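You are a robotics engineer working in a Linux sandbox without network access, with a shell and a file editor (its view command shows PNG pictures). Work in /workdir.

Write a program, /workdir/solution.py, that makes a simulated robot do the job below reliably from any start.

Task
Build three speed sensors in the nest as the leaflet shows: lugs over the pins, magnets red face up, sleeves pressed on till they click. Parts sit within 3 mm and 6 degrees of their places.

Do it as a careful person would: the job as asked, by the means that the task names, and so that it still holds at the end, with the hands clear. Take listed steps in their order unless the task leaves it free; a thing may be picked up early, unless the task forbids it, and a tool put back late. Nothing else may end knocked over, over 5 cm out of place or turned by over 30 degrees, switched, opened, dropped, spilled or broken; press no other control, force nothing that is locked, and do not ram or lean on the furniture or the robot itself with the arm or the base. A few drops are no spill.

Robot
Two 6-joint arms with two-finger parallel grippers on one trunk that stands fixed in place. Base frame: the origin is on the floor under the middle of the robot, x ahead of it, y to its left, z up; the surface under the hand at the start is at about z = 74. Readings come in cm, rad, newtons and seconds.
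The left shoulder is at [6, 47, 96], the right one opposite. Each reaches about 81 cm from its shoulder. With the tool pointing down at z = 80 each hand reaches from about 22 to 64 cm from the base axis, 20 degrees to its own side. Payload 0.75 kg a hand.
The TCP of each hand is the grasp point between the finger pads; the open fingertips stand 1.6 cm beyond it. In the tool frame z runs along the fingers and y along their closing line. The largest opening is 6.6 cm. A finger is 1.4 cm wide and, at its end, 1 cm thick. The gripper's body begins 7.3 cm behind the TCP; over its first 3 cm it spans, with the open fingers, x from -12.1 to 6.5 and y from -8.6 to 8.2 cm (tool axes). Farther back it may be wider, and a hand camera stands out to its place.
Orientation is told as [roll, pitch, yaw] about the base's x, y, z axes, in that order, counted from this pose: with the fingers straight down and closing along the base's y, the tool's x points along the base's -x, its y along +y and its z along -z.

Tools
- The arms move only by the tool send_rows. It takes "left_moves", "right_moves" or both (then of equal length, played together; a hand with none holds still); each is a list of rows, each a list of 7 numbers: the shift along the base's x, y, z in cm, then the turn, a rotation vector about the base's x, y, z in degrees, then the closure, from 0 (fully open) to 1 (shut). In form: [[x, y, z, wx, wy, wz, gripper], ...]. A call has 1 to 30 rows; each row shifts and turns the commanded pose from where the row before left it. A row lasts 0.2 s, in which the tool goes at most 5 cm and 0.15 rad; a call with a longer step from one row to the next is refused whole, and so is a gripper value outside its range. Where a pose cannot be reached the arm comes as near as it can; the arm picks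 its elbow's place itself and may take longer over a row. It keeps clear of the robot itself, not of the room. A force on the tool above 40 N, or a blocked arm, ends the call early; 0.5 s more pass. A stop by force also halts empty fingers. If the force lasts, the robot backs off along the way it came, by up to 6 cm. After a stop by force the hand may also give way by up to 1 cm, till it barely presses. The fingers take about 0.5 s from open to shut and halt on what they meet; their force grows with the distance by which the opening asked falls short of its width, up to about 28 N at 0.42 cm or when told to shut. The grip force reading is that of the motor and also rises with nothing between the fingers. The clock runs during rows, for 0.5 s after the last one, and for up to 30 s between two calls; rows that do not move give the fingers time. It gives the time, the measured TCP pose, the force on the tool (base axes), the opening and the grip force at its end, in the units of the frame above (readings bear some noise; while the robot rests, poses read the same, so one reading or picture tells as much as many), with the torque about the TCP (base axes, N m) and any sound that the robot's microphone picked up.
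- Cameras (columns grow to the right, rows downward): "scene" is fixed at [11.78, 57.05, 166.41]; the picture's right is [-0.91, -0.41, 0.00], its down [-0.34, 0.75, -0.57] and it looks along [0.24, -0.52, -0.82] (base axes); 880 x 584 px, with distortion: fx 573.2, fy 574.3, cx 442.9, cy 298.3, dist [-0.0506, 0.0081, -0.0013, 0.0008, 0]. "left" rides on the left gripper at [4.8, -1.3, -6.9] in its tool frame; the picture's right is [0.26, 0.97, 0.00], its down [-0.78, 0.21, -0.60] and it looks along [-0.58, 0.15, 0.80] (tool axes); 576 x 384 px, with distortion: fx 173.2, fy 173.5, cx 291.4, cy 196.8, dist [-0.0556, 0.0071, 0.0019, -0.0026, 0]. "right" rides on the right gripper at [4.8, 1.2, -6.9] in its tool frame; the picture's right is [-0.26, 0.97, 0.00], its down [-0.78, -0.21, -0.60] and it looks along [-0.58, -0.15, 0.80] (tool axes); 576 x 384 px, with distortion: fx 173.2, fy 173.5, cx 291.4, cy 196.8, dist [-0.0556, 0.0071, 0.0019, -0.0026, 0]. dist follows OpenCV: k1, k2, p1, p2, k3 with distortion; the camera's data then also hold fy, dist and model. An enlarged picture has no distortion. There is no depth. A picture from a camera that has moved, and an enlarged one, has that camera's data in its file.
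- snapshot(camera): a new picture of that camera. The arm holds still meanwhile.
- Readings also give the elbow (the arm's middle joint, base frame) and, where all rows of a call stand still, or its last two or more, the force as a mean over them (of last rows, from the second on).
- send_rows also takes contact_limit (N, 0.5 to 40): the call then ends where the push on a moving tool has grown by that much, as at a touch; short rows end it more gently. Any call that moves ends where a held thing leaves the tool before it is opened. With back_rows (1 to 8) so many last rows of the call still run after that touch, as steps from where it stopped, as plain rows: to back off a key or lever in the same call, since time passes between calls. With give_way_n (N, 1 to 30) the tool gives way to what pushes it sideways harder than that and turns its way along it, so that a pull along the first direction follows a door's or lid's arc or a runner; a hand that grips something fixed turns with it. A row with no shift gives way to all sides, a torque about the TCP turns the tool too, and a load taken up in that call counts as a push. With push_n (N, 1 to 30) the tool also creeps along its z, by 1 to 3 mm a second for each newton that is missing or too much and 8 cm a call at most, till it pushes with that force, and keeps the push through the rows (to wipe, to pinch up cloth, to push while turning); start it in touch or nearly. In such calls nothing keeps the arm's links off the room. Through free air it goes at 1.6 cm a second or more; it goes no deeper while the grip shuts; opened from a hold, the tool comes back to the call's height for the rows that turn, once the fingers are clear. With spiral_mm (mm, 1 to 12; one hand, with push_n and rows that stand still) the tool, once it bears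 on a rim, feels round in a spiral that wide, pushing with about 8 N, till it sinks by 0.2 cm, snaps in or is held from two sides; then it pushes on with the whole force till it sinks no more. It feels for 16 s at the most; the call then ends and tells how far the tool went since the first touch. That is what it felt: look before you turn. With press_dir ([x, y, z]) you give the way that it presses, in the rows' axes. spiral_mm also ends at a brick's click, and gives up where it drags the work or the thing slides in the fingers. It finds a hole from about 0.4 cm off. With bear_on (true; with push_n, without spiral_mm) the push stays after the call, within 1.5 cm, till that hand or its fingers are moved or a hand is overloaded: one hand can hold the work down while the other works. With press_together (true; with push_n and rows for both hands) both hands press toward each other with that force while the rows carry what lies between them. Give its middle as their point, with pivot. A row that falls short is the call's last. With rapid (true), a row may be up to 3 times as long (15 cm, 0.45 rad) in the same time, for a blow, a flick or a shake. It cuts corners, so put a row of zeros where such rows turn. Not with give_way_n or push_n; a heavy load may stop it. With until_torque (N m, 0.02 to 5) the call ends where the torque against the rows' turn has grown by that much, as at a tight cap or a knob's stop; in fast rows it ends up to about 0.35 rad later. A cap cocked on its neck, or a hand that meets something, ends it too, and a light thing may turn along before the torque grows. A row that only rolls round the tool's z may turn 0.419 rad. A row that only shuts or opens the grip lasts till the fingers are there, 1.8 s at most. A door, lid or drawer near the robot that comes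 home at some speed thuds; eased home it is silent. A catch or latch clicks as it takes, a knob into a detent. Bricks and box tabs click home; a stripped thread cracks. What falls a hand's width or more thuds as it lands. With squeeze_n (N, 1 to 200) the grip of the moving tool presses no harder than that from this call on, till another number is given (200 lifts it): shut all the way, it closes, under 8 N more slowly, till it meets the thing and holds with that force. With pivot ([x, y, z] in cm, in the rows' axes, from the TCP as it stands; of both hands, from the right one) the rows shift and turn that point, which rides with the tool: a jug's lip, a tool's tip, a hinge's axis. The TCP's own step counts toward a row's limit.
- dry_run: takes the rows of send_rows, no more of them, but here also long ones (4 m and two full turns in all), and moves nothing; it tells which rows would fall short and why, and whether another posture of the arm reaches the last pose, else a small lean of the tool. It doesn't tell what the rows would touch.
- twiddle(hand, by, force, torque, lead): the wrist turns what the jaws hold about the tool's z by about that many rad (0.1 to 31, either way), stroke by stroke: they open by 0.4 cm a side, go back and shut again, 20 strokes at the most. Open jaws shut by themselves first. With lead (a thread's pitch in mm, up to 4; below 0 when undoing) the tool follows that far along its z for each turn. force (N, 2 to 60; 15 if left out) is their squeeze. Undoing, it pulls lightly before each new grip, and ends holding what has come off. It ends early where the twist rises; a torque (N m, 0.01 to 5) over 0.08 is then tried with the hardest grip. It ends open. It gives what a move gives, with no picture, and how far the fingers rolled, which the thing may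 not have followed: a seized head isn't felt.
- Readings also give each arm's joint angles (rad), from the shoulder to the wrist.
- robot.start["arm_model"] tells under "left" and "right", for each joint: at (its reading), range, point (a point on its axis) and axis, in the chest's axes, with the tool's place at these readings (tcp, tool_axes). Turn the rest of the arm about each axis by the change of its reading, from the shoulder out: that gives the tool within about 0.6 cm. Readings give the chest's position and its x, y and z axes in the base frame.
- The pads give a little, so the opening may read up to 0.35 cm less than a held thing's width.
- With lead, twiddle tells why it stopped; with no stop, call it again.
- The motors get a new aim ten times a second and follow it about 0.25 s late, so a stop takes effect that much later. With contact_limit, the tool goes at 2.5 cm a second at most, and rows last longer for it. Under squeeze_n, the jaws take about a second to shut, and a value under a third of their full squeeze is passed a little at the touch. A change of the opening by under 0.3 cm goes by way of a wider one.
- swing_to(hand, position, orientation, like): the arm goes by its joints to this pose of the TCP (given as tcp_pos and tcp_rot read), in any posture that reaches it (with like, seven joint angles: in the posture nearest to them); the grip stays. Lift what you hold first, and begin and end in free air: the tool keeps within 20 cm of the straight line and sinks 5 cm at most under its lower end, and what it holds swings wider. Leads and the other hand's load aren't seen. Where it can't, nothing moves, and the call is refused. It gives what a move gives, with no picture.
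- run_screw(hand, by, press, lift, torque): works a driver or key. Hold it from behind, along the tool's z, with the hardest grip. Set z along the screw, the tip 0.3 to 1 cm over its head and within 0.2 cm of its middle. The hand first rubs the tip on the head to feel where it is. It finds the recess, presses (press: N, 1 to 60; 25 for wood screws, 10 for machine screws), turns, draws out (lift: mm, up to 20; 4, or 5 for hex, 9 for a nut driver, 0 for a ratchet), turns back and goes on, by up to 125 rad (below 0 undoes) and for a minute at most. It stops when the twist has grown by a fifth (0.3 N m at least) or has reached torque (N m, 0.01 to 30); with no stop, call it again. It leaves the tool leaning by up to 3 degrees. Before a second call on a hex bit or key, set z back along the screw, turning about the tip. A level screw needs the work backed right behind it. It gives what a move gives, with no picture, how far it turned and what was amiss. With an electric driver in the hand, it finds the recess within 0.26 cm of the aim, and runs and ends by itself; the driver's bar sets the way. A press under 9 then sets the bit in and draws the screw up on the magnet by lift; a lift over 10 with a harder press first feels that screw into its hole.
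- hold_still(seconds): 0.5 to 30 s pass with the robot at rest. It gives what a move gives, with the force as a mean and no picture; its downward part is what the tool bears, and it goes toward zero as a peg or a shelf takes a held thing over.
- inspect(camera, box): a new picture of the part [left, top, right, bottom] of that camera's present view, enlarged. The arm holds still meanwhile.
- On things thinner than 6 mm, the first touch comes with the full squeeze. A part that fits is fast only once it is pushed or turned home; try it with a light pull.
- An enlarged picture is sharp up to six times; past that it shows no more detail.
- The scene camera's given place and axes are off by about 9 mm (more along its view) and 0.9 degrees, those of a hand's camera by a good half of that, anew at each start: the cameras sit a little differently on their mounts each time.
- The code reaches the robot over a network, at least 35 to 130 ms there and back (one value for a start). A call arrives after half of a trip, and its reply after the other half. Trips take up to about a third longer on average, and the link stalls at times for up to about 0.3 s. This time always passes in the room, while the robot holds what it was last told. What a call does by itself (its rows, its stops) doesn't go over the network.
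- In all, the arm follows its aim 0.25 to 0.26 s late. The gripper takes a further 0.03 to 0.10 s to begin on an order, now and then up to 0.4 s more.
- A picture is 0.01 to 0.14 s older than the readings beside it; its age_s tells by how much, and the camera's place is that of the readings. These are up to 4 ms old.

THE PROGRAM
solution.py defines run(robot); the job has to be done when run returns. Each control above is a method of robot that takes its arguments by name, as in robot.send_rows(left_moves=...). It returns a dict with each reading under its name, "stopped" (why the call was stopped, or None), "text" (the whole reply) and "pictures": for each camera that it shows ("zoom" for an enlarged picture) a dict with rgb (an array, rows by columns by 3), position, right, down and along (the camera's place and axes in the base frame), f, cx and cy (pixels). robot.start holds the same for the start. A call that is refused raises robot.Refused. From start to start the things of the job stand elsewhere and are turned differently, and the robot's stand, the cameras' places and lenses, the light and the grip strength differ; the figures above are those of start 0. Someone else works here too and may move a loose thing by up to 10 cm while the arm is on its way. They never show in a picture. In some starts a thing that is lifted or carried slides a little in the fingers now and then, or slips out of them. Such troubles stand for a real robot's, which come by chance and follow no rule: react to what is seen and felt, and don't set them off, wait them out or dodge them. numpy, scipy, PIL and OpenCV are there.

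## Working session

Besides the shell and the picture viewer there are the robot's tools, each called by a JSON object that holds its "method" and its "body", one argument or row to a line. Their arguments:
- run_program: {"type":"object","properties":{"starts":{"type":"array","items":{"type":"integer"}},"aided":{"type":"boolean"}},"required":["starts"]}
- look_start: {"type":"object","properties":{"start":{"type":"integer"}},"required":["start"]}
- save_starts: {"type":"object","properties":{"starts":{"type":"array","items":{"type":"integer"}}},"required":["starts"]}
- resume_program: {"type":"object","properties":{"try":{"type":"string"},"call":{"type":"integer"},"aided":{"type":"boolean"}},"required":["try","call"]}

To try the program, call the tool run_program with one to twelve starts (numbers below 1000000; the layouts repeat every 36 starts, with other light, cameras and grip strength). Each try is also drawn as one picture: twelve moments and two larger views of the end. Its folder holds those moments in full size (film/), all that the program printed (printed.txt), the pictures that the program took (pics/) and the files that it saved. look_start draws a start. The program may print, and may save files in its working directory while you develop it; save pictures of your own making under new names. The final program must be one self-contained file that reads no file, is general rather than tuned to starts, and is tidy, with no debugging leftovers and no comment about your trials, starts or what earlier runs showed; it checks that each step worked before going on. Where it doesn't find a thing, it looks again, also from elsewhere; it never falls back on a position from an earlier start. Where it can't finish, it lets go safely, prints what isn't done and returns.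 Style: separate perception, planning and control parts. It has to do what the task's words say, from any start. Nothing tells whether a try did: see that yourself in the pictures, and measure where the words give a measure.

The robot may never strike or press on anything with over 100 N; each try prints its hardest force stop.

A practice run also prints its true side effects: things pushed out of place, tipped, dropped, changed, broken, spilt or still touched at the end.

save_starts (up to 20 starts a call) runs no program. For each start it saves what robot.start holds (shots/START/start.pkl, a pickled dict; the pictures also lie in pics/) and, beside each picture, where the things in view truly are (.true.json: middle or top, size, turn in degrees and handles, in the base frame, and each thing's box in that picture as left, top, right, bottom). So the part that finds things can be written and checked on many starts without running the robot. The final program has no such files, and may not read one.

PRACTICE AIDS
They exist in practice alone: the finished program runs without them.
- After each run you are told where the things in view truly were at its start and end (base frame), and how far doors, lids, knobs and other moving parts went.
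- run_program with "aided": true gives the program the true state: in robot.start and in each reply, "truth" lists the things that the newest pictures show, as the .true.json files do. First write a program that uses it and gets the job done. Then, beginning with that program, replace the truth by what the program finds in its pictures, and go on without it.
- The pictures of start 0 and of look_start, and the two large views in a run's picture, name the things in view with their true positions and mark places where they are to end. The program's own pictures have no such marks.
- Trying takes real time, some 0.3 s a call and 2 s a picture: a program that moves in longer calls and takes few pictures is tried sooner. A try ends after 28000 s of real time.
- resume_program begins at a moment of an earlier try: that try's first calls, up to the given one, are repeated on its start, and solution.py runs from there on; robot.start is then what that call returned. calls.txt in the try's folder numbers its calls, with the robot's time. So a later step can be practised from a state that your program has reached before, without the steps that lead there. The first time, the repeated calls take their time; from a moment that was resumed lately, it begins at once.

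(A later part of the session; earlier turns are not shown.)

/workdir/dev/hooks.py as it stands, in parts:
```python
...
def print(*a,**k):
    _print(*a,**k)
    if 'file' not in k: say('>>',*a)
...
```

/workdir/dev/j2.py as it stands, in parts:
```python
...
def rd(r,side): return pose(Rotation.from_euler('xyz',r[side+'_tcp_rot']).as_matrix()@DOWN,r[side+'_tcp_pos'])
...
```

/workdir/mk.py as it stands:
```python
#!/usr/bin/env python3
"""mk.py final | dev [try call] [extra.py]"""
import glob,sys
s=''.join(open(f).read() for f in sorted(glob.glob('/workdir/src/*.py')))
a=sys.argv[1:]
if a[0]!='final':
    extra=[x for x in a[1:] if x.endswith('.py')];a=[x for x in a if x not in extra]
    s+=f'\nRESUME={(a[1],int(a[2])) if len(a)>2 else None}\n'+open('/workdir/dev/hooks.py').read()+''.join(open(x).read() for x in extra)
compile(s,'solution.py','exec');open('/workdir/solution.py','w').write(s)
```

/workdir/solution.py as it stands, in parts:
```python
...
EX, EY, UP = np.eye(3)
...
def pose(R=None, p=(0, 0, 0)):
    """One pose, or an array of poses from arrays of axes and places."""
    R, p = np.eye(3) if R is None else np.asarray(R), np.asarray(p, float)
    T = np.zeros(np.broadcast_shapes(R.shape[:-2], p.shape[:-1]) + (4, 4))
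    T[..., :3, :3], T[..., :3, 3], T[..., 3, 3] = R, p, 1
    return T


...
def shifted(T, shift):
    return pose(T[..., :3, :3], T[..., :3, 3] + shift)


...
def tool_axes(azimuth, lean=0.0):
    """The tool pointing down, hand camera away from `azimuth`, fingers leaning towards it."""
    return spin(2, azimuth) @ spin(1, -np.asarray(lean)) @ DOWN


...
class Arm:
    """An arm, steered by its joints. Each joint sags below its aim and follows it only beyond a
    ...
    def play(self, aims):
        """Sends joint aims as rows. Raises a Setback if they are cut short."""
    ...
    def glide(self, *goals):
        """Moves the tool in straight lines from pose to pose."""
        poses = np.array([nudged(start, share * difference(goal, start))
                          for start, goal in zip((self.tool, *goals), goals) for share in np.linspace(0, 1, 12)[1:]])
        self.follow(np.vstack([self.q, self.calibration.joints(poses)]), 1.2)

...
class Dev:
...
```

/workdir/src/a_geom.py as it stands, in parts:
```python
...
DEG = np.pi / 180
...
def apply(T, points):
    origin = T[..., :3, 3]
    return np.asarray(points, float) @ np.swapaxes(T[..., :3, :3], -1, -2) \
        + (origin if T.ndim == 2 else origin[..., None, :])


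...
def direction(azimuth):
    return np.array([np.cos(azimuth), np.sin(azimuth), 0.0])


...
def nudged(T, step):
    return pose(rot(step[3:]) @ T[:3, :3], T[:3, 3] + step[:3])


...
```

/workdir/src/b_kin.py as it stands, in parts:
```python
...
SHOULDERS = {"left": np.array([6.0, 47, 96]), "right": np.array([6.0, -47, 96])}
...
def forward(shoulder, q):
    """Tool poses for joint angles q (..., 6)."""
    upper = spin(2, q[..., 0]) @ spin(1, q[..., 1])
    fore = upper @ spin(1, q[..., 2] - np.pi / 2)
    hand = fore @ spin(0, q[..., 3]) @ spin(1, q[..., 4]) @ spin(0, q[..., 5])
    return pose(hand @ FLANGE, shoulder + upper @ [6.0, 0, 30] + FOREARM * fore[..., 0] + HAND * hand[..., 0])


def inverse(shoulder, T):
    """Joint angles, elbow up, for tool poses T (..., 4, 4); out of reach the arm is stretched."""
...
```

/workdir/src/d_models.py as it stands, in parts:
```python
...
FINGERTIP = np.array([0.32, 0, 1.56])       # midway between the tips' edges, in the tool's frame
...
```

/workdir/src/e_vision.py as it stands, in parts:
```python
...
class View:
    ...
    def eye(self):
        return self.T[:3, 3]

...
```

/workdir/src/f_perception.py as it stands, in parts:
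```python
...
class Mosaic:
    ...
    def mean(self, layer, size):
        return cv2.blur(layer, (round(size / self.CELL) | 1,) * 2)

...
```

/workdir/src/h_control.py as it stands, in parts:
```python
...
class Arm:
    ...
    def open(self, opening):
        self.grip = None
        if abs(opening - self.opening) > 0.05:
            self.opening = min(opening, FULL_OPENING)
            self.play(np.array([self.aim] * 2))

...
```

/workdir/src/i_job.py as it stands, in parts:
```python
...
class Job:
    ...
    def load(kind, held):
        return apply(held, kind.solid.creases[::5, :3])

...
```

```bash
cd /workdir && ./lg 018_start12 170 1200 'recheck\|STATE\|confirm\|stop\|top\|identify' 190 | grep -v "^[0-9]* #.*\(fit_station\|find_station\)" | head -150
```

```text
171 grasp left cost 0.3 d 1.88 lean 7 az -118 q [-0.45 0.31 2.21 -0.22 0.64 1.79]
174 grasp left cost 0.3 d 1.88 lean 8 az -118 q [-0.45 0.31 2.21 -0.22 0.64 1.78]
184 lined: left -0.08 rt [0. 0.2] turn [-0. -0. -0.3] Fz 5.4 [-0.9 0.8] [-0.1 -1.2] [0.4 0.6] [-0.6 -0.3] [-0.1 -0.3]
185 closed 1.78 19.8
187 #18 held head e0.93 c0.97 n172 moved [0.06 -0.1 0.02] [0.19 1.22 -0.39]
190 #20 held head e0.87 c0.97 n172 moved [-0.01 0.01 -0.] [0.13 0.04 -0.03]
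196 lined: left 0.06 rt [-1.2 0.9] turn [0.2 0.1 0.1] Fz 2.0 [-0.9 0.4] [-0.7 -0.2] [0.6 0.1] [0.8 0.1]
202 lined: left 0.06 rt [0.1 -0.5] turn [0.2 -0. 0.] Fz 3.8 [1.3 -1.] [-0.5 0.4] [-0.9 -0.2] [-0.8 -0.3] [-0.4 0.8]
206 bear 7 [46.19 4.9 78.51] [4.8, -4.8, 4.7]
211 bear 7 [46.26 4.89 77.81] [-4.2, 3.2, 7.8]
211 lowered: left 0.22 rt [-1.5 -0.1] turn [0.3 0.2 0.1] Fz 7.8 [0.1 -0.5] z76.45 z76.21 z75.65 z75.09 z75.00
217 gauge 2 -0.01
217 grasp left cost 0.9 d 1.88 lean 22 az -139 q [-0.07 0.53 1.84 -0.31 1.07 2.55]
219 grasp left cost 0.9 d 1.88 lean 22 az -139 q [-0.07 0.53 1.85 -0.31 1.07 2.55]
229 lined: left 0.01 rt [-1.1 -0.1] turn [0.1 -0. 0.4] Fz 3.9 [-0.7 -0.4] [-0.1 -0.4] [1.1 0.2] [1. -0.1] [-1. -0.1]
230 closed 1.75 19.3
232 #24 held head e0.84 c1.00 n195 moved [-0.02 0.02 0.01] [1.02 0.91 0.11]
236 #26 held head e0.85 c1.00 n195 moved [-0. 0. -0.01] [0.12 0.13 0.]
243 lined: left 0.01 rt [-0.4 -0.7] turn [0.1 -0.1 0.1] Fz 3.0 [-1.5 1.7] [-0.3 0.2] [-0.1 0.3] [0.5 0.4] [-0.3 -0.6]
247 bear 7 [46.37 -2.68 78.41] [-0.5, 2.3, 3.7]
251 bear 7 [46.48 -2.77 78.12] [5.4, -7.3, 9.6]
251 lowered: left 0.29 rt [-2.3 -0.7] turn [-0.2 0.6 0.7] Fz 9.6 [-0.4 -0.7] z76.32 z76.20 z75.32 z75.05
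257 gauge 1 -0.02
257 grasp left cost 5.7 d 1.88 lean 30 az -49 q [-0.68 1.02 0.91 -0.13 0.7 0.25]
259 grasp left cost 5.7 d 1.88 lean 30 az -49 q [-0.68 1.02 0.91 -0.13 0.69 0.25]
267 lined: left -0.14 rt [-2.1 0.8] turn [0.5 0.5 0.] Fz 3.2 [-2.6 0.5] [-1.9 -0.4] [2.1 1.2]
273 lined: left -0.01 rt [-0.1 0.3] turn [-0. 0.3 0.3] Fz 3.2 [1.8 -2.4] [-0.7 -0.1] [-0.2 -0.2] [-0.6 -0.4] [-0.2 0.2]
274 closed 1.76 19.3
276 #30 held head e0.83 c0.95 n158 moved [-0.02 0.07 -0.] [-0.6 0.58 -0.32]
278 #31 held head e0.80 c0.95 n158 moved [0.01 0.01 0.] [-0.01 0.16 -0.18]
282 lowered: left 0.42 rt [-0.2 -0.3] turn [-0.2 0.2 -0.1] Fz 9.9 [-0.9 -0.6] [-0.3 -0.2] z77.09
285 grasp right cost 0.1 d 1.88 lean -0 az -255 q [1.02 0.96 0.94 0. 1.24 -0.81]
289 grasp right cost 0.1 d 1.88 lean -0 az -254 q [1.02 0.95 0.95 -0. 1.24 -0.82]
299 lined: left 0.05 rt [0.3 0.1] turn [0. -0.1 -0.3] Fz 4.7 [-0.7 -0.1] [-1. -0.2] [-0.2 -0.] [0.2 -0.] [0.1 0.2]
300 closed 1.73 18.8
302 #34 held head e0.88 c0.94 n169 moved [-0.02 0.11 -0.07] [0.57 -0.07 -0.09]
305 #36 held head e0.86 c0.94 n169 moved [-0. 0. -0.] [0.01 -0.02 0.02]
312 lined: left 0.00 rt [-0.7 0.2] turn [0.1 -0. -0.2] Fz 4.5 [0. 0.5] [-0. 0.5] [-0.2 -0.4] [0.2 -0.1] [-0.4 0.1]
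319 bear 7 [46.52 -10.14 77.74] [5.1, 3.3, 13.9]
319 lowered: left 0.22 rt [0.9 0.4] turn [0.3 -0.4 -0.1] Fz 13.9 [-0.7 0.2] z76.23 z75.88 z75.49 z75.05 z74.88
325 gauge 0 -0.03
325 grasp right cost 0.0 d 2.71 lean 0 az 30 q [0.47 0.35 2.28 -0. 0.51 -0.05]
327 grasp right cost 0.0 d 2.71 lean 0 az 30 q [0.47 0.35 2.28 0. 0.51 -0.05]
337 lined: left 0.07 rt [0.6 0.1] turn [0.3 -0.2 0.] Fz 5.5 [-0.2 -0.4] [-0.2 0.] [-0.5 0.3] [-1. 0.1] [-1.1 0.2]
338 closed 2.61 19.6
340 #41 held ring e0.83 c1.00 n162 moved [0.06 0.06 -0.02] [0.25 -0.47 0.]
343 #43 held ring e0.84 c1.00 n162 moved [-0.01 -0. 0.01] [0.01 -0.03 0.]
350 lined: left -0.16 rt [-1.2 0.2] turn [-0.1 0.3 0.1] Fz 2.6 [-0. 0.5] [-0.4 0.5] [-0. 0.6] [-0.1 0.2] [-0.5 0.1]
355 lined: left 0.03 rt [-0.3 0.1] turn [-0.1 0. -0.1] Fz 5.0 [0.3 1.2] [-0.3 0.3] [-0. 0.1] [0.9 0.3]
362 bear 7 [46.48 -10.23 77.62] [0.8, 0.4, 13.1]
362 lowered: left 0.14 rt [-0. -0.2] turn [0.1 -0.1 0.1] Fz 13.1 [-0.3 0.1] z78.69 z78.25 z77.83 z77.41 z77.29
368 gauge 0 -0.01
368 grasp right cost 0.5 d 2.71 lean 15 az 75 q [-0.12 0.37 2.29 0.55 0.51 -1.92]
370 grasp right cost 0.5 d 2.71 lean 15 az 75 q [-0.12 0.37 2.29 0.55 0.51 -1.92]
380 lined: left -0.02 rt [-0.5 -0.3] turn [0.2 0.2 -0.2] Fz 3.3 [-1.5 1.4] [-0.9 -0.7] [-0.7 -0.1] [-1.8 0.1] [2.3 0.4]
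381 closed 2.6 19.9
383 #48 held ring e0.73 c1.00 n169 moved [0.02 0.13 -0.02] [0.29 -0.05 0.]
386 #50 held ring e0.70 c1.00 n168 moved [-0. -0.01 -0.01] [0.06 0.05 0.]
392 lined: left 0.08 rt [-0.3 -0.1] turn [-0.3 -0.1 0.2] Fz 4.3 [-2.2 -0.4] [-0.3 -0.3] [0.3 -0.5] [-0.2 -0.1]
399 bear 7 [46.42 -2.62 77.76] [8.5, 9.9, 11.4]
399 lowered: left 0.19 rt [0.8 -0.3] turn [0. -0.4 0.3] Fz 11.4 [-0.3 -0.1] z78.71 z78.33 z77.97 z77.54 z77.38
405 gauge 1 -0.03
405 grasp right cost 2.4 d 2.71 lean -23 az -90 q [0.51 1.06 0.89 0.4 1.03 1.9]
408 grasp right cost 2.4 d 2.71 lean -23 az -90 q [0.51 1.06 0.9 0.4 1.02 1.9]
419 lined: left 0.03 rt [0. 0.8] turn [-0.2 0.2 -0.2] Fz 4.6 [2.4 1.2] [-0.7 -1.7] [-1.7 -0.8] [0.8 -0.6] [1.8 -0.] [-0.3 -0.7]
420 closed 2.53 19.5
422 #56 held ring e0.89 c1.00 n165 moved [-0.05 -0.01 -0.07] [0.1 0.14 3.15]
425 #58 held ring e0.90 c1.00 n166 moved [-0. -0. 0.] [0.01 0.05 3.95]
426 !! None ['right hand out of reach, approached as far as the arm can: row 3 (row 3: joint 6 at its end (1 is at the shoulder); short by 0.6 cm and 0.017 rad)']
430 #59 held ring e0.90 c1.00 n165 moved [-0. 0. -0.01] [0.08 -0.03 4.15]
433 lowered: left 0.52 rt [-0.2 -0.4] turn [0.2 0. -0.1] Fz 9.2 z74.61 z74.58
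435 grasp left cost 0.1 d 2.71 lean 7 az -53 q [-1.02 0.88 1.21 0.02 0.92 -0.11]
439 grasp left cost 0.3 d 2.71 lean 7 az -60 q [-1.02 0.88 1.21 -0. 0.92 0.03]
448 lined: left 0.01 rt [0.4 0.4] turn [-0.5 0.1 0.2] Fz 4.3 [-1.1 -0.7] [-1.7 -0.9] [0.8 0.3] [0.5 0.2]
449 closed 2.58 19.7
451 #63 held ring e0.76 c1.00 n173 moved [-0. 0. 0.04] [-0.12 -0.09 -0.]
454 #65 held ring e0.77 c1.00 n172 moved [0. -0. -0.] [-0.11 0.04 -0.]
460 lined: left -0.29 rt [-1.9 -0.] turn [0.4 0.2 0.] Fz 2.4 [-2.2 -0.2] [-2.7 -0.1] [1.6 0.6] [2.2 -0.6]
466 lined: left 0.05 rt [-0.7 0.5] turn [0.3 0.2 -0.2] Fz 2.1 [0.1 0.5] [0.3 0.6] [-0.2 -0.3] [-3.1 -0.3] [1.8 0.1]
469 bear 7 [46.23 4.89 78.19] [2.4, -2.8, 6.3]
475 bear 7 [46.26 4.86 77.51] [-6.8, 6.5, 9.7]
475 lowered: left 0.19 rt [-0.8 0.] turn [0.6 0.3 -0.6] Fz 9.7 [-0.7 0.5] [1.2 -0.6] z77.88 z77.50 z77.30 z77.28
481 gauge 2 0.02
481 grasp right cost 0.0 d 1.7 lean 0 az 51 q [0.98 0.79 1.38 -0. 0.97 0.09]
484 grasp right cost 0.2 d 1.7 lean -0 az 45 q [0.98 0.79 1.38 0. 0.97 0.2]
494 lined: left -0.13 rt [-2.4 -0.2] turn [-0.1 -0.2 -0.1] Fz 4.6 [-1.6 0.6] [-2.3 0.5] [1.1 -0.3] [2.5 -0.2] [-0.5 -0.5]
500 lined: left -0.10 rt [-2. 0.2] turn [-0.4 0.4 0.3] Fz 4.3 [1.2 -1.1] [-0.4 0.1] [-0.3 0.] [-0.8 0.1] [-1.1 0.2]
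506 lined: left -0.01 rt [0.1 1.3] turn [-0.1 -0.1 -0.1] Fz 4.1 [1. -0.6] [0.6 -0.2] [-1. -0.1] [-0.3 -0.1] [-0.3 -0.3]
507 closed 1.52 19.4
509 #70 held magnet e0.87 c1.00 n68 moved [-0.04 0.12 -0.01] [0.48 -0.9 -0.]
512 #72 held magnet e0.90 c1.00 n68 moved [-0. -0. 0.01] [0.03 -0.03 -0.]
516 lined: left 1.01 rt [1.3 -0.2] turn [0.1 -0.6 0.2] Fz 3.6 [-2.7 -0.9] [0.8 -0.7]
523 lined: left -0.08 rt [-0.4 0.1] turn [0.4 0. -0.3] Fz 4.1 [0.5 -0.5] [-1.2 0.2] [-0.8 0.5] [0.3 -0.1] [0.5 -0.1] [0.5 0.]
533 bear 7 [46.45 -10.23 78.85] [12.7, 9.8, 14.7]
533 lowered: left 0.21 rt [1. 0.1] turn [0.5 -0.6 0.2] Fz 14.7 [-0.4 0.1] z81.35 z80.93 z80.47 z80.12 z79.72 z79.35 z78.88 z78.71
539 gauge 0 -0.05
539 grasp left cost 0.1 d 1.7 lean 7 az -15 q [-0.21 0.87 1.22 -0.01 0.92 0.06]
542 grasp left cost 0.1 d 1.7 lean 7 az -15 q [-0.21 0.87 1.22 -0.01 0.92 0.06]
551 lined: left 0.05 rt [-1.3 -0.2] turn [-0.1 0.3 -0.1] Fz 4.4 [-0.2 0.8] [-0.1 0.3] [-0.1 0.1] [-1.4 0.1]
552 closed 1.58 20.0
554 #77 held magnet e0.90 c1.00 n69 moved [-0.03 0.04 0.01] [-1.45 -1.22 -0.]
557 #79 held magnet e0.87 c1.00 n69 moved [-0. -0. 0.01] [0.02 -0.13 0.]
564 lined: left 0.05 rt [-0.5 0.2] turn [0.2 0.1 -0.5] Fz 3.9 [0.8 1.9] [-0.2 -0.] [0.3 0.1] [0.4 -0.1] [0.1 -0.3]
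573 bear 7 [46.3 4.84 79.06] [-8.0, 6.6, 8.9]
573 lowered: left 0.23 rt [0.4 0.2] turn [0.1 -0.3 -0.4] Fz 8.9 [-0.5 0.2] z81.45 z80.85 z80.62 z80.22 z79.74 z79.31 z78.86
579 gauge 2 -0.0
579 grasp right cost 0.3 d 1.7 lean 15 az 60 q [1.08 0.96 1.07 -0.01 0.86 0.04]
582 grasp right cost 0.3 d 1.7 lean 15 az 60 q [1.08 0.96 1.06 -0.01 0.86 0.04]
593 lined: left 0.08 rt [-0.1 -0.2] turn [-0.1 0.2 0.2] Fz 3.6 [2.9 -0.5] [1.1 -0.5] [-0.4 -0.2] [0.3 -0.1] [0. -0.2] [0.2 -0.4]
594 closed 1.55 21.1
596 #84 held magnet e0.94 c1.00 n67 moved [0.03 0.04 -0.03] [1.03 -0.82 -0.01]
599 #86 held magnet e0.94 c0.96 n67 moved [-0. -0. 0.] [0.15 0.07 0.]
607 lined: left -0.05 rt [-0. -0.2] turn [0.1 -0.5 0.5] Fz 4.2 [-1.4 -1.7] [-1.5 0.2] [0.1 0.3] [0.9 -0.2] [0. -0.1] [0.3 -0.2]
616 bear 7 [46.42 -2.63 78.86] [4.5, 3.5, 10.9]
616 lowered: left 0.23 rt [0.7 0.2] turn [0.4 -0.5 0.4] Fz 10.9 [-0. -0.2] z81.20 z80.80 z80.52 z80.19 z79.75 z79.26 z78.89
622 gauge 1 -0.05
622 grasp right cost 0.0 d 1.64 lean -0 az 45 q [0.73 0.43 2.09 0. 0.62 -0.06]
624 grasp right cost 0.0 d 1.64 lean 0 az 45 q [0.73 0.43 2.09 -0. 0.62 -0.06]
634 lined: left 0.04 rt [0.3 0.2] turn [0.1 -0.2 0.3] Fz 4.4 [-1.9 -0.2] [0.6 -0.5] [0.5 0.5] [-0.2 0.5] [0.3 0.2]
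635 closed 1.51 19.2
637 #92 held coil e0.68 c0.88 n120 moved [-0.01 0.06 0.04] [1.17 -0.85 0.]
640 #94 held coil e0.69 c0.88 n120 moved [-0. -0. -0.] [-0.04 0.04 0.]
646 lined: left 0.03 rt [0.3 -0.1] turn [0.5 -0.3 -0.5] Fz 4.0 [-1.3 1.3] [-1.5 -0.1] [0.6 0.2] [0.5 0.1]
654 bear 7 [46.47 -10.19 80.17] [11.9, 10.3, 17.0]
654 lowered: left 0.26 rt [1. 0.2] turn [0.8 -0.6 -0.4] Fz 17.0 [0.3 -0.1] z81.35 z80.95 z80.61 z80.10 z79.69 z79.57
660 gauge 0 -0.03
660 grasp right cost 0.3 d 1.64 lean 15 az 0 q [0.05 0.61 1.76 -0.03 0.51 0.07]
662 grasp right cost 0.3 d 1.64 lean 15 az 0 q [0.05 0.61 1.76 -0.03 0.51 0.07]
672 lined: left 0.06 rt [0.6 0.6] turn [-0.2 -0.1 0.1] Fz 4.2 [2.2 0.6] [0.7 0.1] [0.8 0.2] [-1.4 0.] [-2.7 0.1]
673 closed 1.61 17.5
675 #99 held coil e0.55 c1.00 n140 moved [-0.05 0.06 0.] [-0.4 -2.47 0.01]
678 #101 held coil e0.57 c0.96 n140 moved [0. 0. -0.01] [0.15 0.1 0.]
684 lined: left 0.01 rt [0.1 0.1] turn [0. 0.2 0.3] Fz 4.1 [0.4 1.] [-0.2 -0.5] [-1.3 -0.5] [-0.4 -0.4]
692 bear 7 [46.46 -2.61 80.12] [11.5, 12.4, 11.3]
693 lowered: left -0.02 rt [-0.8 -0.] turn [0.2 -0.1 0.1] Fz 0.5 [0.1 0.1] z81.42 z80.93 z80.57 z80.14 z79.80 z79.69
699 gauge 1 -0.03
699 grasp right cost 1.4 d 1.64 lean 30 az -75 q [0.49 0.65 1.73 -0.62 0.99 2.21]
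701 grasp right cost 1.4 d 1.64 lean 30 az -75 q [0.49 0.65 1.73 -0.62 0.99 2.21]
711 lined: left 0.02 rt [0. -0.3] turn [-0.1 0.4 -0.1] Fz 3.9 [1.1 1.1] [0.9 -1.4] [0.8 -1.] [0.7 -0.5] [1.8 0.3]
712 closed 1.52 19.6
714 #107 held coil e0.68 c0.82 n120 moved [-0.13 0.1 -0.] [-0.62 1.09 0.]
718 #109 held coil e0.68 c0.74 n120 moved [-0. 0.01 -0.01] [0.22 0.23 0.]
726 lined: left -0.10 rt [-0.8 -0.1] turn [0.1 0. 0.1] Fz 3.4 [1.5 0.6] [1.3 -0.9] [-0.4 0.1] [-0.1 0.2] [-0.8 0.2] [-0.3 0.4]
729 bear 7 [46.55 4.96 82.38] [7.1, 9.8, 10.7]
729 lowered: left 2.10 rt [-0.5 0.] turn [0.3 0.1 -0.2] Fz 10.7 [-0.8 -0.1] z81.56
734 #111 held coil e0.67 c0.71 n119 moved [0.02 0.03 0.03] [2.91 -1.97 0.01]
740 lined: left -0.13 rt [-0.8 0.1] turn [-0.2 0.1 -0.] Fz 3.3 [-1.5 -1.2] [-0.4 0.4] [-0.7 -0.2] [-1.2 -0.1]
748 bear 7 [46.57 4.99 80.47] [13.8, 17.1, 13.8]
748 lowered: left 0.24 rt [-0.3 -0.4] turn [0.7 0.1 -0.3] Fz 13.8 [-0.8 0.1] [1.2 0.4] z81.08 z80.71 z80.35 z79.78 z79.63
754 gauge 2 -0.02
```

```bash
cd /workdir && cat dev/j2.py | head -60; cat dev/core.py | head -40; grep -l spiral runs/*/solution.py | head; grep -h -i "spiral" runs/00*/calls.txt | head -5 | cut -c1-300
```

```text
exec(open('/workdir/dev/core.py').read())
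def rd(r,side): return pose(Rotation.from_euler('xyz',r[side+'_tcp_rot']).as_matrix()@DOWN,r[side+'_tcp_pos'])
def series(run,side,S=None):
    n0=int(run.split('start')[1]);st=pickle.load(open(f'/workdir/shots/{n0}/start.pkl','rb'))
    if S is None: S=pickle.load(open(f'/workdir/runs/{run}/log.pkl','rb'))[2]
    sh=SHOULDERS[side];cmd=rd(st,side);out=[];q0=inverse(sh,cmd)
    for n,kw,r in S:
        rows=kw.get(side+'_moves')
        if rows is None: continue
        C=[cmd]
        for row in rows:
            cmd=nudged(cmd,np.r_[row[:3],np.array(row[3:6])*DEG]);C.append(cmd)
        if r['stopped']: break
        T=rd(r,side);q=inverse(sh,T);J=jac(sh,q)
        out.append(dict(n=n,C=np.array(C),q=q,q0=q0,T=T,tau=J.T@np.r_[np.array(r[side+'_wrist_force'])/100,r[side+'_moment']],F=r[side+'_wrist_force'],r=r));q0=q
    return out
def jac(sh,q):
    P=forward(sh,q+1e-5*np.eye(7,6,-1));return (difference(P[1:],P[0])/1e-5).T
def fit(D,side,show=True):
    sh=SHOULDERS[side];C=np.array([d['C'][-1] for d in D]);q=np.array([d['q'] for d in D]);L=joint_loads(sh,q)
    A=[inverse(sh,d['C']) for d in D];last=np.array([a[-1]-a[max(len(a)-4,0)] for a in A]);dq=q-np.array([d['q0'] for d in D])
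    ok=(np.abs(dq)>.02)&(np.sign(last)==np.sign(dq))&(np.abs(last)>.004)&np.array([len(a)>4 for a in A])[:,None];s=np.sign(dq)
    def res(x):
        aim=inverse(sh,pose(C[:,:3,:3]@rot(x[3:6]),C[:,:3,3]+x[:3]))
        return q-aim-x[6:12]*L+s*(x[12:18]+x[18:24]*(np.abs(L)-1))
    x=least_squares(lambda x:np.r_[res(x)[ok]/.004,x[:3]/3,x[3:6]/.05,x[6:18]/.05,x[18:]/.01],np.zeros(24),loss='soft_l1').x
    R=res(x)
    if show:
        print(side,len(D),'delta',x[:3].round(2),(x[3:6]*1e3).round(1),'sag',(x[6:12]*1e3).round(1),'dead',(x[12:18]*1e3).round(1),'dl',(x[18:]*1e3).round(1))
        print('   n',ok.sum(0),'res',np.array([1.48*np.median(np.abs(R[ok[:,j],j])) for j in range(6)])*1e3,np.array([R[ok[:,j],j].std() for j in range(6)])*1e3)
    return x,R,ok
if __name__=='__main__':
    for run in('013_start0','016_start0'):
        for side in SHOULDERS:
            D=series(run,side)
            if len(D)>20: fit(D[:400],side)
import pickle,json,glob,time,sys
from PIL import Image
for f in sorted(glob.glob('/workdir/src/*.py')): exec(compile(open(f).read(),f,'exec'))
np.set_printoptions(precision=3,suppress=True,linewidth=170)
def sheet(ims,cols,out='/tmp/m.png'):
    h=max(i.shape[0] for i in ims);w=max(i.shape[1] for i in ims)
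    W=np.zeros((h*((len(ims)+cols-1)//cols),w*cols,3),np.uint8)
    for k,i in enumerate(ims): W[k//cols*h:k//cols*h+i.shape[0],k%cols*w:k%cols*w+i.shape[1]]=i
    Image.fromarray(W).save(out)
def draw(v,solid,T,k=1,crop=None,text=None,im=None,col=(255,255,0)):
    if im is None: im=cv2.resize((255*(v.image.clip(0,255)/255.)**.7).astype(np.uint8),None,fx=k,fy=k,interpolation=cv2.INTER_CUBIC)
    L=v.local(apply(T,solid.edges(apply(inv(T),v.eye))[:,:3]))
    for u in v.pixels(L[v.sees(L)]): cv2.circle(im,tuple(np.round(((u+.5)*k-.5)*16).astype(int)),14,col,-1,cv2.LINE_AA,4)
    if crop:
        c=v.pixels(v.local(apply(T,solid.middle)))*k;im=cv2.getRectSubPix(im,(crop,crop),tuple(map(float,c)))
    if text: cv2.putText(im,text,(3,14),0,.45,(255,0,255),1)
    return im
SH={'left':np.array([6,47.,96]),'right':np.array([6,-47.,96])}
def campose(p):
    u,_,v=np.linalg.svd(np.array([p['right'],p['down'],p['along']]).T);return pose(u@v,p['position'])
def load2(run,want=lambda t:True):
    log=pickle.load(open(f'/workdir/runs/{run}/log.pkl','rb'));o=[];n=2;F=sorted(glob.glob(f'/workdir/runs/{run}/pics/*.png'));st=log[0][2]
    M={h:inv(pose(Rotation.from_euler('xyz',st[h+'_tcp_rot']).as_matrix()@DOWN,st[h+'_tcp_pos']))@campose(st['pictures'][h]) for h in SH}
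    for k,c,d in log:
        if k in('move','start'): last=d;continue
        n+=1
        if k.startswith('zoom') and want(d['tag']):
            p=d['pictures']['zoom'];h=k[5:];v=View(dict(p,rgb=np.array(Image.open(F[n]).convert('RGB'))),campose(p));v.hand=h;v.width=last[h+'_width'];v.tag=d['tag']
            v.q=inverse(SH[h],v.T@inv(M[h]));v.M=M[h];o.append(v)
    return o
```

```bash
cd /workdir && grep -c "spiral" runs/*/calls.txt | grep -v ":0" | head; grep -c "push_n" runs/*/calls.txt | grep -v ":0" | head; head -c 600 runs/018_start12/calls.txt; ls dev; python3 - <<'E'
import pickle
S=pickle.load(open('/workdir/runs/018_start12/log.pkl','rb'))[2]
print(S[150][2].keys())
E
```

```text
1 4.2 s send_rows
2 7.2 s send_rows
3 7.3 s inspect
4 8.6 s inspect
5 14.1 s send_rows
6 14.1 s inspect
7 16.7 s send_rows
8 16.7 s inspect
9 22.0 s send_rows
10 22.1 s inspect
11 29.0 s send_rows
12 31.4 s send_rows
13 31.4 s inspect
14 38.7 s send_rows
15 41.3 s send_rows
16 41.3 s inspect
17 46.5 s send_rows
18 46.5 s inspect
19 52.7 s send_rows
20 52.8 s inspect
21 55.4 s send_rows
22 55.4 s inspect
23 62.2 s send_rows
24 66.0 s send_rows
25 66.0 s inspect
26 69.4 s send_rows
27 69.4 s inspect
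28 74.3 s send_rows
29 74.4 s inspect
30 81.1 s send_rows
31 81.9 s send_rows
32 81.9 s inspect
3a1.py
a2.py
a3.py
a4.py
a5.py
base0.py
c1.py
cal1.pkl
cal2.pkl
cal3_12.pkl
cal3_16.pkl
cal3_5.pkl
calib.pkl
core.py
d1.py
d2.py
dims.pkl
e_data.py
exp_base.py
f0.py
f1.py
finger.pkl
hooks.py
j1.py
j2.py
j3.py
j4.py
j5.py
j6.py
j7.py
k1.py
k10.py
k11.py
k12.py
k13.py
k2.py
k3.py
k4.py
k5.py
k6.py
k7.py
k8.py
k9.py
kin.py
lint.py
mock.py
n1.py
n2.py
n3.py
n4.py
n5.py
n6.py
nestD.pkl
p1.py
p2.py
p3.py
plot.py
r1.py
s1.py
s2.py
t1.py
t2.py
util.py
v1.py
v2.py
vis0.py
x1.py
x2.py
x3.py
dict_keys(['stopped', 'clock', 'left_tcp_pos', 'left_tcp_rot', 'left_wrist_force', 'left_moment', 'left_width', 'left_finger_force', 'left_joint angles', 'left_elbow', 'right_tcp_pos', 'right_tcp_rot', 'right_wrist_force', 'right_moment', 'right_width', 'right_finger_force', 'right_joint angles', 'right_elbow', "left joints allow a turn about the tool's z of", 'chest position', 'chest axes'])
```

```bash
cd /workdir && cat > dev/j8.py <<'E'
exec(open('/workdir/dev/j2.py').read().split("if __name__")[0])
def steps(run,a,b):
    S=pickle.load(open(f'/workdir/runs/{run}/log.pkl','rb'))[2];last=None
    for n,kw,r in S:
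        if last and a<=n<=b:
            side='left' if 'left_moves' in kw else 'right';rows=np.array(kw[side+'_moves']);sh=SHOULDERS[side]
            T0=rd(last,side);q0=inverse(sh,T0);T1=rd(r,side);q1=inverse(sh,T1);C=T0
            for row in rows: C=nudged(C,np.r_[row[:3],row[3:6]*DEG])
            da=inverse(sh,C)-q0;o=direction(q0[0]);tip=lambda q:apply(forward(sh,q),FINGERTIP)
            Jr=np.array([(tip(q0+1e-4*e)-tip(q0))@o/1e-4 for e in np.eye(6)]);d=tip(q1)-tip(q0)
            print(n,len(rows),'aim',(da*1e3)[[1,2,3,4]].round(1),'got',((q1-q0)*1e3)[[1,2,3,4]].round(1),'r,z',(10*np.array([d@o,d[2]])).round(1),'Fz',r[side+'_wrist_force'][2],*(['Jr',(Jr[1:5]/100).round(2)] if n==a else []))
        last=r
if __name__=='__main__':
    for a,b in eval(sys.argv[2]): steps(sys.argv[1],a,b);print()
E
python3 dev/j8.py 018_start12 "[(375,380),(455,466),(488,500),(667,672)]"
```

```text
375 4 aim [ 22.1  -2.7  19.3 -18.1] got [ 23.6   0.3  27.1 -12.8] r,z [-0.8 -6.7] Fz 4.9 Jr [-0.19 -0.46  0.05 -0.2 ]
376 2 aim [ 14.4   3.2  14.8 -17.2] got [ 16.2  -0.6   8.5 -14.3] r,z [ 0.6 -4.9] Fz 6.0
377 2 aim [ 13.8   0.2  12.5 -14.2] got [ 13.4   0.8  12.5 -14.8] r,z [ 0.3 -4.2] Fz 4.0
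378 2 aim [ 14.   -0.   12.7 -13.5] got [15.6  0.3 11.2 -9.2] r,z [-1.  -4.7] Fz 5.9
379 2 aim [ 12.4  -1.6  15.8 -16.2] got [ 10.   -1.   27.9 -22.3] r,z [ 4.1 -2.7] Fz 5.3
380 2 aim [  3.4  -1.2 -11.8  13.6] got [  3.7  -0.3 -11.6   8.3] r,z [-2.8 -1.2] Fz 3.3

455 4 aim [-57.   36.6  -5.8 -14.8] got [-16.9  26.7  -8.3  -9.1] r,z [-3.4  1.6] Fz -2.6 Jr [-0.13 -0.28 -0.   -0.21]
456 5 aim [ 85.6  -3.1   9.4 -34.8] got [ 29.6  26.7   4.9 -50.1] r,z [ -1.1 -24.4] Fz 2.9
457 2 aim [  5.1   3.4  -0.7 -17.1] got [12.8 -5.5  2.1  0.7] r,z [-0.5 -5.8] Fz 2.4
458 2 aim [  6.5   3.6  -0.6 -20.6] got [  4.    2.4   3.4 -26.3] r,z [ 4.3 -2.3] Fz 3.7
459 2 aim [ 4.5  2.3  0.3 -1.2] got [ 5.5 -3.3 -1.6 -2.3] r,z [ 0.6 -2.1] Fz 4.9
460 2 aim [ 6.   3.   0.4 -0.1] got [ 7.  10.4  0.8 -1.4] r,z [-4.  -7.4] Fz 2.4
461 8 aim [-21.6 -18.9  -4.4  43. ] got [-31.4 -12.2  -4.8  31.6] r,z [ 1.9 21.4] Fz 4.6
462 2 aim [ 4.8  3.5 -0.  -8.1] got [ 4.2  0.8 -0.1 -5.1] r,z [ 0.2 -2.6] Fz 3.9
463 2 aim [ 5.2  3.7 -0.  -8.2] got [  9.2   5.2   0.3 -11.4] r,z [-0.5 -6.7] Fz 2.0
464 2 aim [ 4.2  2.4 -0.  -7.1] got [12.2 -4.7 -0.5 10.5] r,z [-2.8 -6. ] Fz 2.5
465 2 aim [  4.9   2.5  -0.1 -19.4] got [  4.7  -0.6   0.3 -25. ] r,z [ 4.8 -1.8] Fz 2.8
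466 2 aim [ 1.9  0.7  0.3 12.5] got [-0.4  2.9  1.7  7.6] r,z [-2.4 -0.9] Fz 2.1

489 4 aim [ 14.4   5.3  -2.3 -20.3] got [ 11.4  19.1  -0.6 -33.3] r,z [ -2.2 -10.6] Fz 2.5
490 2 aim [  7.6   0.5  -0.8 -13.6] got [ 7.8  0.  -1.1 -4.4] r,z [-0.6 -3.9] Fz 4.5
491 2 aim [  7.7   0.4  -1.5 -17. ] got [  6.1  -0.4  -0.2 -20.3] r,z [ 3.3 -3. ] Fz 3.8
492 2 aim [ 6.   0.2  0.4 -3.5] got [ 4.1 -1.2  0.5 -8.4] r,z [ 1.4 -1.8] Fz 4.2
493 2 aim [ 7.2  0.1  1.6 10.7] got [ 5.5  2.4 -1.7  4.1] r,z [-3.  -3.3] Fz 3.8
494 2 aim [  7.7   0.1  -0.3 -17.3] got [ 9.   2.9 -0.  -5.6] r,z [-1.9 -5.2] Fz 4.6
495 7 aim [-35.2  -7.3   5.1  46.5] got [-35.  -14.1   6.4  42.2] r,z [ 3.5 21.1] Fz 4.4
496 2 aim [ 7.5  0.8  0.1 -5.2] got [ 8.3  1.1  1.3 -2.3] r,z [-1.6 -4.4] Fz 5.1
497 2 aim [ 7.3  0.5  0.  -8.7] got [ 8.4 -0.2  0.1 -8.3] r,z [ 0.1 -4.2] Fz 3.0
498 2 aim [ 7.2  0.3  0.  -8.1] got [ 8.3  0.5 -1.4 -6.3] r,z [-0.5 -4.3] Fz 3.3
499 2 aim [ 6.7  0.1 -0.1 -8.6] got [ 9.  -0.8  0.8 -6.3] r,z [-0.2 -4.3] Fz 4.3
500 2 aim [ 5.  -0.1 -0.2 -7.6] got [ 7.5 -0.9  0.6 -1.5] r,z [-0.9 -3.5] Fz 4.3

667 4 aim [ 17.4 -16.9  -1.5 -17.7] got [ 15.9  -4.6 -12.5 -20.5] r,z [ 3.2 -5.4] Fz 4.0 Jr [-0.19 -0.41  0.   -0.21]
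668 2 aim [8.2 4.3 2.4 4.6] got [ 8.1 -0.9 -1.7  1.1] r,z [-1.5 -3.7] Fz 3.4
669 2 aim [  8.9   4.2  -2.7 -11.9] got [ 8.6  0.  -0.2 -8.6] r,z [ 0.1 -3.7] Fz 4.4
670 2 aim [ 9.2  2.9 -0.4 -7.6] got [ 9.8  2.8 -0.7 -4.4] r,z [-2.2 -5.2] Fz 4.1
671 2 aim [  8.5   1.4  -0.9 -13.2] got [10.9  1.3  1.6 -7.3] r,z [-1.3 -5.2] Fz 4.5
672 2 aim [  5.2   0.5  -1.2 -16.3] got [  5.   -1.4   3.6 -18.1] r,z [ 3.3 -1.2] Fz 4.2
```

```bash
cd /workdir && cp solution.py dev/solution_018.py && cat > dev/x4.py <<'E'

def run(robot):
    Dev.log=open('log.txt','w');out=[]
    arm=Arm(robot,'right');other=Arm(robot,'left')
    other.glide(pose(tool_axes(0.0),[31,30,102]))
    styles=dict(A=[.7,.3],B=[1],C=[.25]*4,D=[.1]*10,E=[.7,.3,0,0,0,0],F=[.07,.18,.25,.25,.18,.07])
    for place in ([46,-8,91],[38,-30,91]):
      T=pose(tool_axes(0.7),place)
      arm.glide(shifted(T,4*UP))
      for rep in range(2):
        for name,st in styles.items():
            arm.glide(shifted(T,5*UP),shifted(T,3*UP))
            for k in range(7):
                q0=arm.q;way=inverse(arm.shoulder,shifted(forward(arm.shoulder,q0),-.4*UP))-q0
                arm.play(arm.aim+np.outer(np.cumsum(st),way));q1=arm.q
                if rep==0 and k in(2,4): arm.play(arm.aim[None])
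                out.append((place,name,rep,k,q0,way,q1,arm.q))
    pickle.dump(out,open('x4.pkl','wb'))
E
./mk.py dev dev/x4.py
```

```text
(no output)
```

{"method": "run_program", "body": {
  "starts": [0,12]
}}

```text
start 0: the program ran to its end; ended at 359 s after 219 calls; force stops 0; side effects: none; picture: runs/019_start0/film.png
truly, at the start (base frame, cm): sensor head middle [56.1, 39.6, 77.2], turned 117.0 degrees; seal ring middle [57.5, -6.5, 74.4], turned -167.0 degrees; ring magnet middle [47.3, 41.6, 74.4], turned -155.0 degrees; copper coil middle [27.1, -39.4, 74.8], turned 85.0 degrees; sensor head middle [55.7, 15.2, 77.2], turned 30.0 degrees; seal ring middle [30.2, -13.0, 74.4], turned -173.0 degrees; ring magnet middle [48.5, -5.2, 74.4], turned 179.0 degrees; copper coil middle [52.8, 7.5, 74.8], turned -8.0 degrees; sensor head middle [27.9, 39.0, 77.2], turned 88.0 degrees; seal ring middle [29.7, -1.5, 74.4], turned 157.0 degrees; ring magnet middle [32.6, 27.5, 75.2], turned 139.0 degrees; copper coil middle [55.1, -1.3, 74.8], turned -89.0 degrees; sensor sleeve middle [26.8, -22.1, 75.8], turned 98.0 degrees; sensor sleeve middle [37.8, -12.9, 75.8], turned -88.0 degrees; sensor sleeve middle [50.0, -9.7, 75.8], turned -36.0 degrees; coil kit board middle [39.5, -25.5, 74.6], turned -90.0 degrees
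truly, at the end (base frame, cm): sensor head middle [56.1, 39.6, 77.2], turned 117.0 degrees; seal ring middle [57.5, -6.5, 74.4], turned -167.0 degrees; ring magnet middle [47.3, 41.6, 74.4], turned -155.0 degrees; copper coil middle [27.1, -39.4, 74.8], turned 85.0 degrees; sensor head middle [55.7, 15.2, 77.2], turned 30.0 degrees; seal ring middle [30.2, -13.0, 74.4], turned -173.0 degrees; ring magnet middle [48.5, -5.2, 74.4], turned 179.0 degrees; copper coil middle [52.8, 7.5, 74.8], turned -8.0 degrees; sensor head middle [27.9, 39.0, 77.2], turned 88.0 degrees; seal ring middle [29.7, -1.5, 74.4], turned 157.0 degrees; ring magnet middle [32.6, 27.5, 75.2], turned 139.0 degrees; copper coil middle [55.1, -1.3, 74.8], turned -89.0 degrees; sensor sleeve middle [26.8, -22.1, 75.8], turned 98.0 degrees; sensor sleeve middle [37.8, -12.9, 75.8], turned -88.0 degrees; sensor sleeve middle [50.0, -9.7, 75.8], turned -36.0 degrees; coil kit board middle [39.5, -25.5, 74.6], turned -90.0 degrees

start 12: the program ran to its end; ended at 347 s after 219 calls; force stops 0; side effects: none; picture: runs/019_start12/film.png
truly, at the start (base frame, cm): sensor head middle [41.6, 39.7, 77.2], turned 176.0 degrees; seal ring middle [32.6, -33.4, 74.4], turned -123.0 degrees; ring magnet middle [34.4, 5.7, 74.4], turned 119.0 degrees; copper coil middle [46.7, -36.7, 75.6], turned 119.0 degrees; sensor head middle [57.4, 2.5, 77.2], turned 56.0 degrees; seal ring middle [36.8, -45.7, 74.4], turned 74.0 degrees; ring magnet middle [33.6, -5.7, 74.4], turned 114.0 degrees; copper coil middle [53.6, -45.1, 74.8], turned -132.0 degrees; sensor head middle [34.1, 31.5, 77.2], turned -163.0 degrees; seal ring middle [55.4, -11.1, 74.4], turned -18.0 degrees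; ring magnet middle [60.3, 35.1, 74.4], turned -72.0 degrees; copper coil middle [31.9, -23.9, 74.8], turned -64.0 degrees; sensor sleeve middle [66.2, -33.0, 75.8], turned 126.0 degrees; sensor sleeve middle [35.4, -15.3, 75.8], turned -147.0 degrees; sensor sleeve middle [57.4, -22.2, 75.8], turned 91.0 degrees; head kit board middle [44.5, 24.5, 75.2], turned -90.0 degrees
truly, at the end (base frame, cm): sensor head middle [41.6, 39.7, 77.2], turned 176.0 degrees; seal ring middle [32.6, -33.4, 74.4], turned -123.0 degrees; ring magnet middle [34.4, 5.7, 74.4], turned 119.0 degrees; copper coil middle [46.7, -36.7, 75.6], turned 119.0 degrees; sensor head middle [57.4, 2.5, 77.2], turned 56.0 degrees; seal ring middle [36.8, -45.7, 74.4], turned 74.0 degrees; ring magnet middle [33.6, -5.7, 74.4], turned 114.0 degrees; copper coil middle [53.6, -45.1, 74.8], turned -132.0 degrees; sensor head middle [34.1, 31.5, 77.2], turned -163.0 degrees; seal ring middle [55.4, -11.1, 74.4], turned -18.0 degrees; ring magnet middle [60.3, 35.1, 74.4], turned -72.0 degrees; copper coil middle [31.9, -23.9, 74.8], turned -64.0 degrees; sensor sleeve middle [66.2, -33.0, 75.8], turned 126.0 degrees; sensor sleeve middle [35.4, -15.3, 75.8], turned -147.0 degrees; sensor sleeve middle [57.4, -22.2, 75.8], turned 91.0 degrees; coil kit board middle [44.5, -30.5, 74.6], turned -90.0 degrees
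```

```bash
cd /workdir && cat > dev/x4a.py <<'E'
exec(open('/workdir/dev/core.py').read())
sh=SHOULDERS['right'];tip=lambda q:apply(forward(sh,q),FINGERTIP)
for run in sys.argv[1:]:
  O=pickle.load(open(f'/workdir/runs/{run}/x4.pkl','rb'))
  for place in sorted({tuple(o[0]) for o in O}):
    print(run,place)
    for name in sorted({o[1] for o in O}):
        R=[o for o in O if tuple(o[0])==place and o[1]==name and o[3]>0]
        e=np.array([o[6]-o[4]-o[5] for o in R])*1e3
        d=np.array([[(tip(o[6])-tip(o[4]))@direction(o[4][0]),(tip(o[6])-tip(o[4]))[2]+.4] for o in R])*10
        hold=[np.abs(o[7]-o[6]).max()*1e3 for o in R if o[7] is not o[6]]
        print(' ',name,'joint sd',e.std(0).round(1),'r,z mean',d.mean(0).round(1),'sd',d.std(0).round(2),'hold',np.round(hold,1))
E
python3 dev/x4a.py 019_start0 019_start12
```

```text
019_start0 (38, -30, 91)
  A joint sd [0.4 1.7 2.3 0.3 1.6 0.4] r,z mean [0.  0.1] sd [0.58 0.21] hold [1.4 1.2]
  B joint sd [0.5 1.3 2.5 1.1 2.1 1. ] r,z mean [0.1 0.1] sd [0.48 0.43] hold [1.2 1.2]
  C joint sd [0.3 1.6 2.3 0.3 1.2 0.9] r,z mean [0.1 0.1] sd [0.62 0.41] hold [1.1 1.4]
  D joint sd [0.4 1.9 2.3 0.8 2.5 0.8] r,z mean [0.1 0.2] sd [0.5  0.67] hold [1.7 1.1]
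  E joint sd [0.4 1.4 2.4 0.9 1.9 1.3] r,z mean [0.1 0. ] sd [0.53 0.47] hold [1.4 1.8]
  F joint sd [1.1 1.9 1.8 1.4 1.8 2. ] r,z mean [ 0.1 -0. ] sd [0.45 0.4 ] hold [0.5 1.2]
019_start0 (46, -8, 91)
  A joint sd [0.5 1.4 5.  0.3 3.9 0.7] r,z mean [-0.   0.3] sd [0.48 1.32] hold [0.3 1. ]
  B joint sd [0.3 1.5 7.1 0.7 4.1 0.3] r,z mean [0.1 0.5] sd [0.7  1.89] hold [0.3 0. ]
  C joint sd [0.3 1.3 5.3 0.5 2.9 0.5] r,z mean [-0.1  0.5] sd [0.63 1.49] hold [3.3 0.4]
  D joint sd [0.3 1.4 4.8 0.6 2.9 0.5] r,z mean [-0.3  0.2] sd [0.58 1.35] hold [1.1 0. ]
  E joint sd [0.3 1.2 6.5 0.5 4.3 0.6] r,z mean [0.  0.5] sd [0.58 1.61] hold [0.4 0.3]
  F joint sd [0.4 2.  7.4 0.7 3.9 1. ] r,z mean [-0.1  0.3] sd [0.9  1.63] hold [4.8 0.4]
019_start12 (38, -30, 91)
  A joint sd [0.3 2.1 2.9 0.6 2.4 0.9] r,z mean [-0.1  0.1] sd [0.53 0.58] hold [0.5 1.1]
  B joint sd [1.  1.8 2.9 1.3 2.  1.7] r,z mean [0.  0.1] sd [0.64 0.52] hold [0.9 1.4]
  C joint sd [0.5 1.1 2.1 0.3 1.8 0.5] r,z mean [-0.1 -0. ] sd [0.51 0.59] hold [0.7 0.9]
  D joint sd [0.6 1.4 2.2 1.1 2.4 0.9] r,z mean [ 0.  -0.1] sd [0.37 0.69] hold [0.7 2.2]
  E joint sd [0.5 1.2 1.6 0.7 1.8 0.8] r,z mean [ 0.1 -0. ] sd [0.25 0.54] hold [0.9 0.9]
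  F joint sd [0.8 1.7 1.6 1.  1.7 1.2] r,z mean [ 0. -0.] sd [0.43 0.5 ] hold [0.9 0.7]
019_start12 (46, -8, 91)
  A joint sd [0.6 1.6 6.3 1.2 4.5 0.7] r,z mean [0.1 0.9] sd [0.5  1.21] hold [0.8 0.4]
  B joint sd [0.3 1.3 6.8 0.2 3.8 0.3] r,z mean [0.1 0.7] sd [0.85 1.7 ] hold [0.3 0.8]
  C joint sd [0.3 2.5 6.2 0.5 3.8 0.7] r,z mean [-0.3  0.2] sd [0.67 1.71] hold [4.6 1.1]
  D joint sd [0.4 1.6 6.4 0.4 4.  0.7] r,z mean [-0.3  0.6] sd [0.58 1.42] hold [1.  1.4]
  E joint sd [0.2 0.9 5.6 0.5 3.7 0.9] r,z mean [0.1 0.9] sd [0.51 1.41] hold [0.3 0.3]
  F joint sd [0.3 1.3 3.9 0.1 2.6 0.8] r,z mean [-0.2  0.2] sd [0.47 0.93] hold [1.1 1.2]
```

```bash
cd /workdir && grep -n "MOVE ring" runs/018_start0/log.txt | cut -c1-120; ./lg 018_start0 395 470 'recheck\|STATE\|confirm' 220
```

```text
78:[309 589s] MOVE ring [30.2  -1.55 74.44] tilt 0.0 yaw 0 to 2 stops 2
96:[346 636s] MOVE ring [ 30.72 -13.07  74.39] tilt 0.0 yaw 0 to 0 stops 2
117:[397 704s] MOVE ring [58.03 -6.51 74.39] tilt 0.0 yaw 0 to 1 stops 2
397 #47 fit_station head e0.83 c0.41 n199 moved [-0.01 0. -0.08] [0.11 0.04 0.67]
397 #48 top ring e0.80 c0.89 n158 moved [0. 0.01 0.] [-0.24 -0.01 -0.]
397 gauge 0 0.0
397 MOVE ring [58.03 -6.51 74.39] tilt 0.0 yaw 0 to 1 stops 2
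397 grasp right cost 2.1 d 2.71 lean -30 az -150 q [0.69 1.01 1.04 -0.15 0.58 -2.87]
400 grasp right cost 2.1 d 2.71 lean -30 az -150 q [0.69 1.01 1.04 -0.15 0.58 -2.87]
411 lined: left 0.08 rt [0.6 -0.1] turn [-0.1 0.2 -0.1] Fz 5.7 [0.6 -0.9] [1.5 0.3] [0.6 1.] [-0.1 0.2] [0.1 0.3] [1.6 0.7]
412 closed 2.54 17.4
414 #52 held ring e0.91 c1.00 n156 moved [0.12 0.07 0.05] [-0.16 0.28 0.]
414 stop ('[41.81 1.96 77.4] tilt 0.0 yaw -30', True)
416 #53 fit_station head e0.73 c0.80 n211 moved [0.04 -0.03 0.] [0.11 -0. -0.06]
417 #54 held ring e0.90 c1.00 n156 moved [-0.01 0. 0.] [0.04 0.07 0.]
424 lined: left 0.03 rt [0.5 0.3] turn [0.4 -0.1 -0.1] Fz 3.8 [-0.4 0.3] [-1.1 0.2] [-1.2 0.2] [0.5 -0.] [0.6 0.1]
427 bear 7 [41.69 1.85 78.62] [5.3, 4.5, 8.0]
431 bear 7 [41.53 1.83 78.22] [6.0, 3.3, 9.1]
435 bear 7 [41.38 1.89 77.85] [4.5, 2.4, 9.0]
437 >> Setback: it has slipped out of the fingers
438 !! stopped in row 1 (right hand): the held thing left the tool; the commanded pose is now the measured one []
438 >> Setback: the right arm was stopped: stopped in row 1 (right hand): the held thing left the tool; the commanded pose is now the measured one
450 #55 identify sleeve e0.28 c1.00 n391 [34.2 3.7 74.98] tilt 89.3 yaw -180
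452 #56 identify sleeve e0.32 c1.00 n298 [36.76 4.92 75.78] tilt 2.3 yaw -0
456 #57 identify sleeve e0.19 c1.00 n306 [42.23 22.55 76.47] tilt 169.5 yaw 0
460 #58 identify sleeve e0.40 c1.00 n381 [41.87 2.57 78.2] tilt 25.3 yaw 165
462 #59 identify magnet e0.53 c0.84 n295 [39.58 1.95 77.04] tilt 175.1 yaw 0
466 #60 identify sleeve e0.12 c1.00 n382 [33.6 4.74 75.91] tilt 25.6 yaw 165
```

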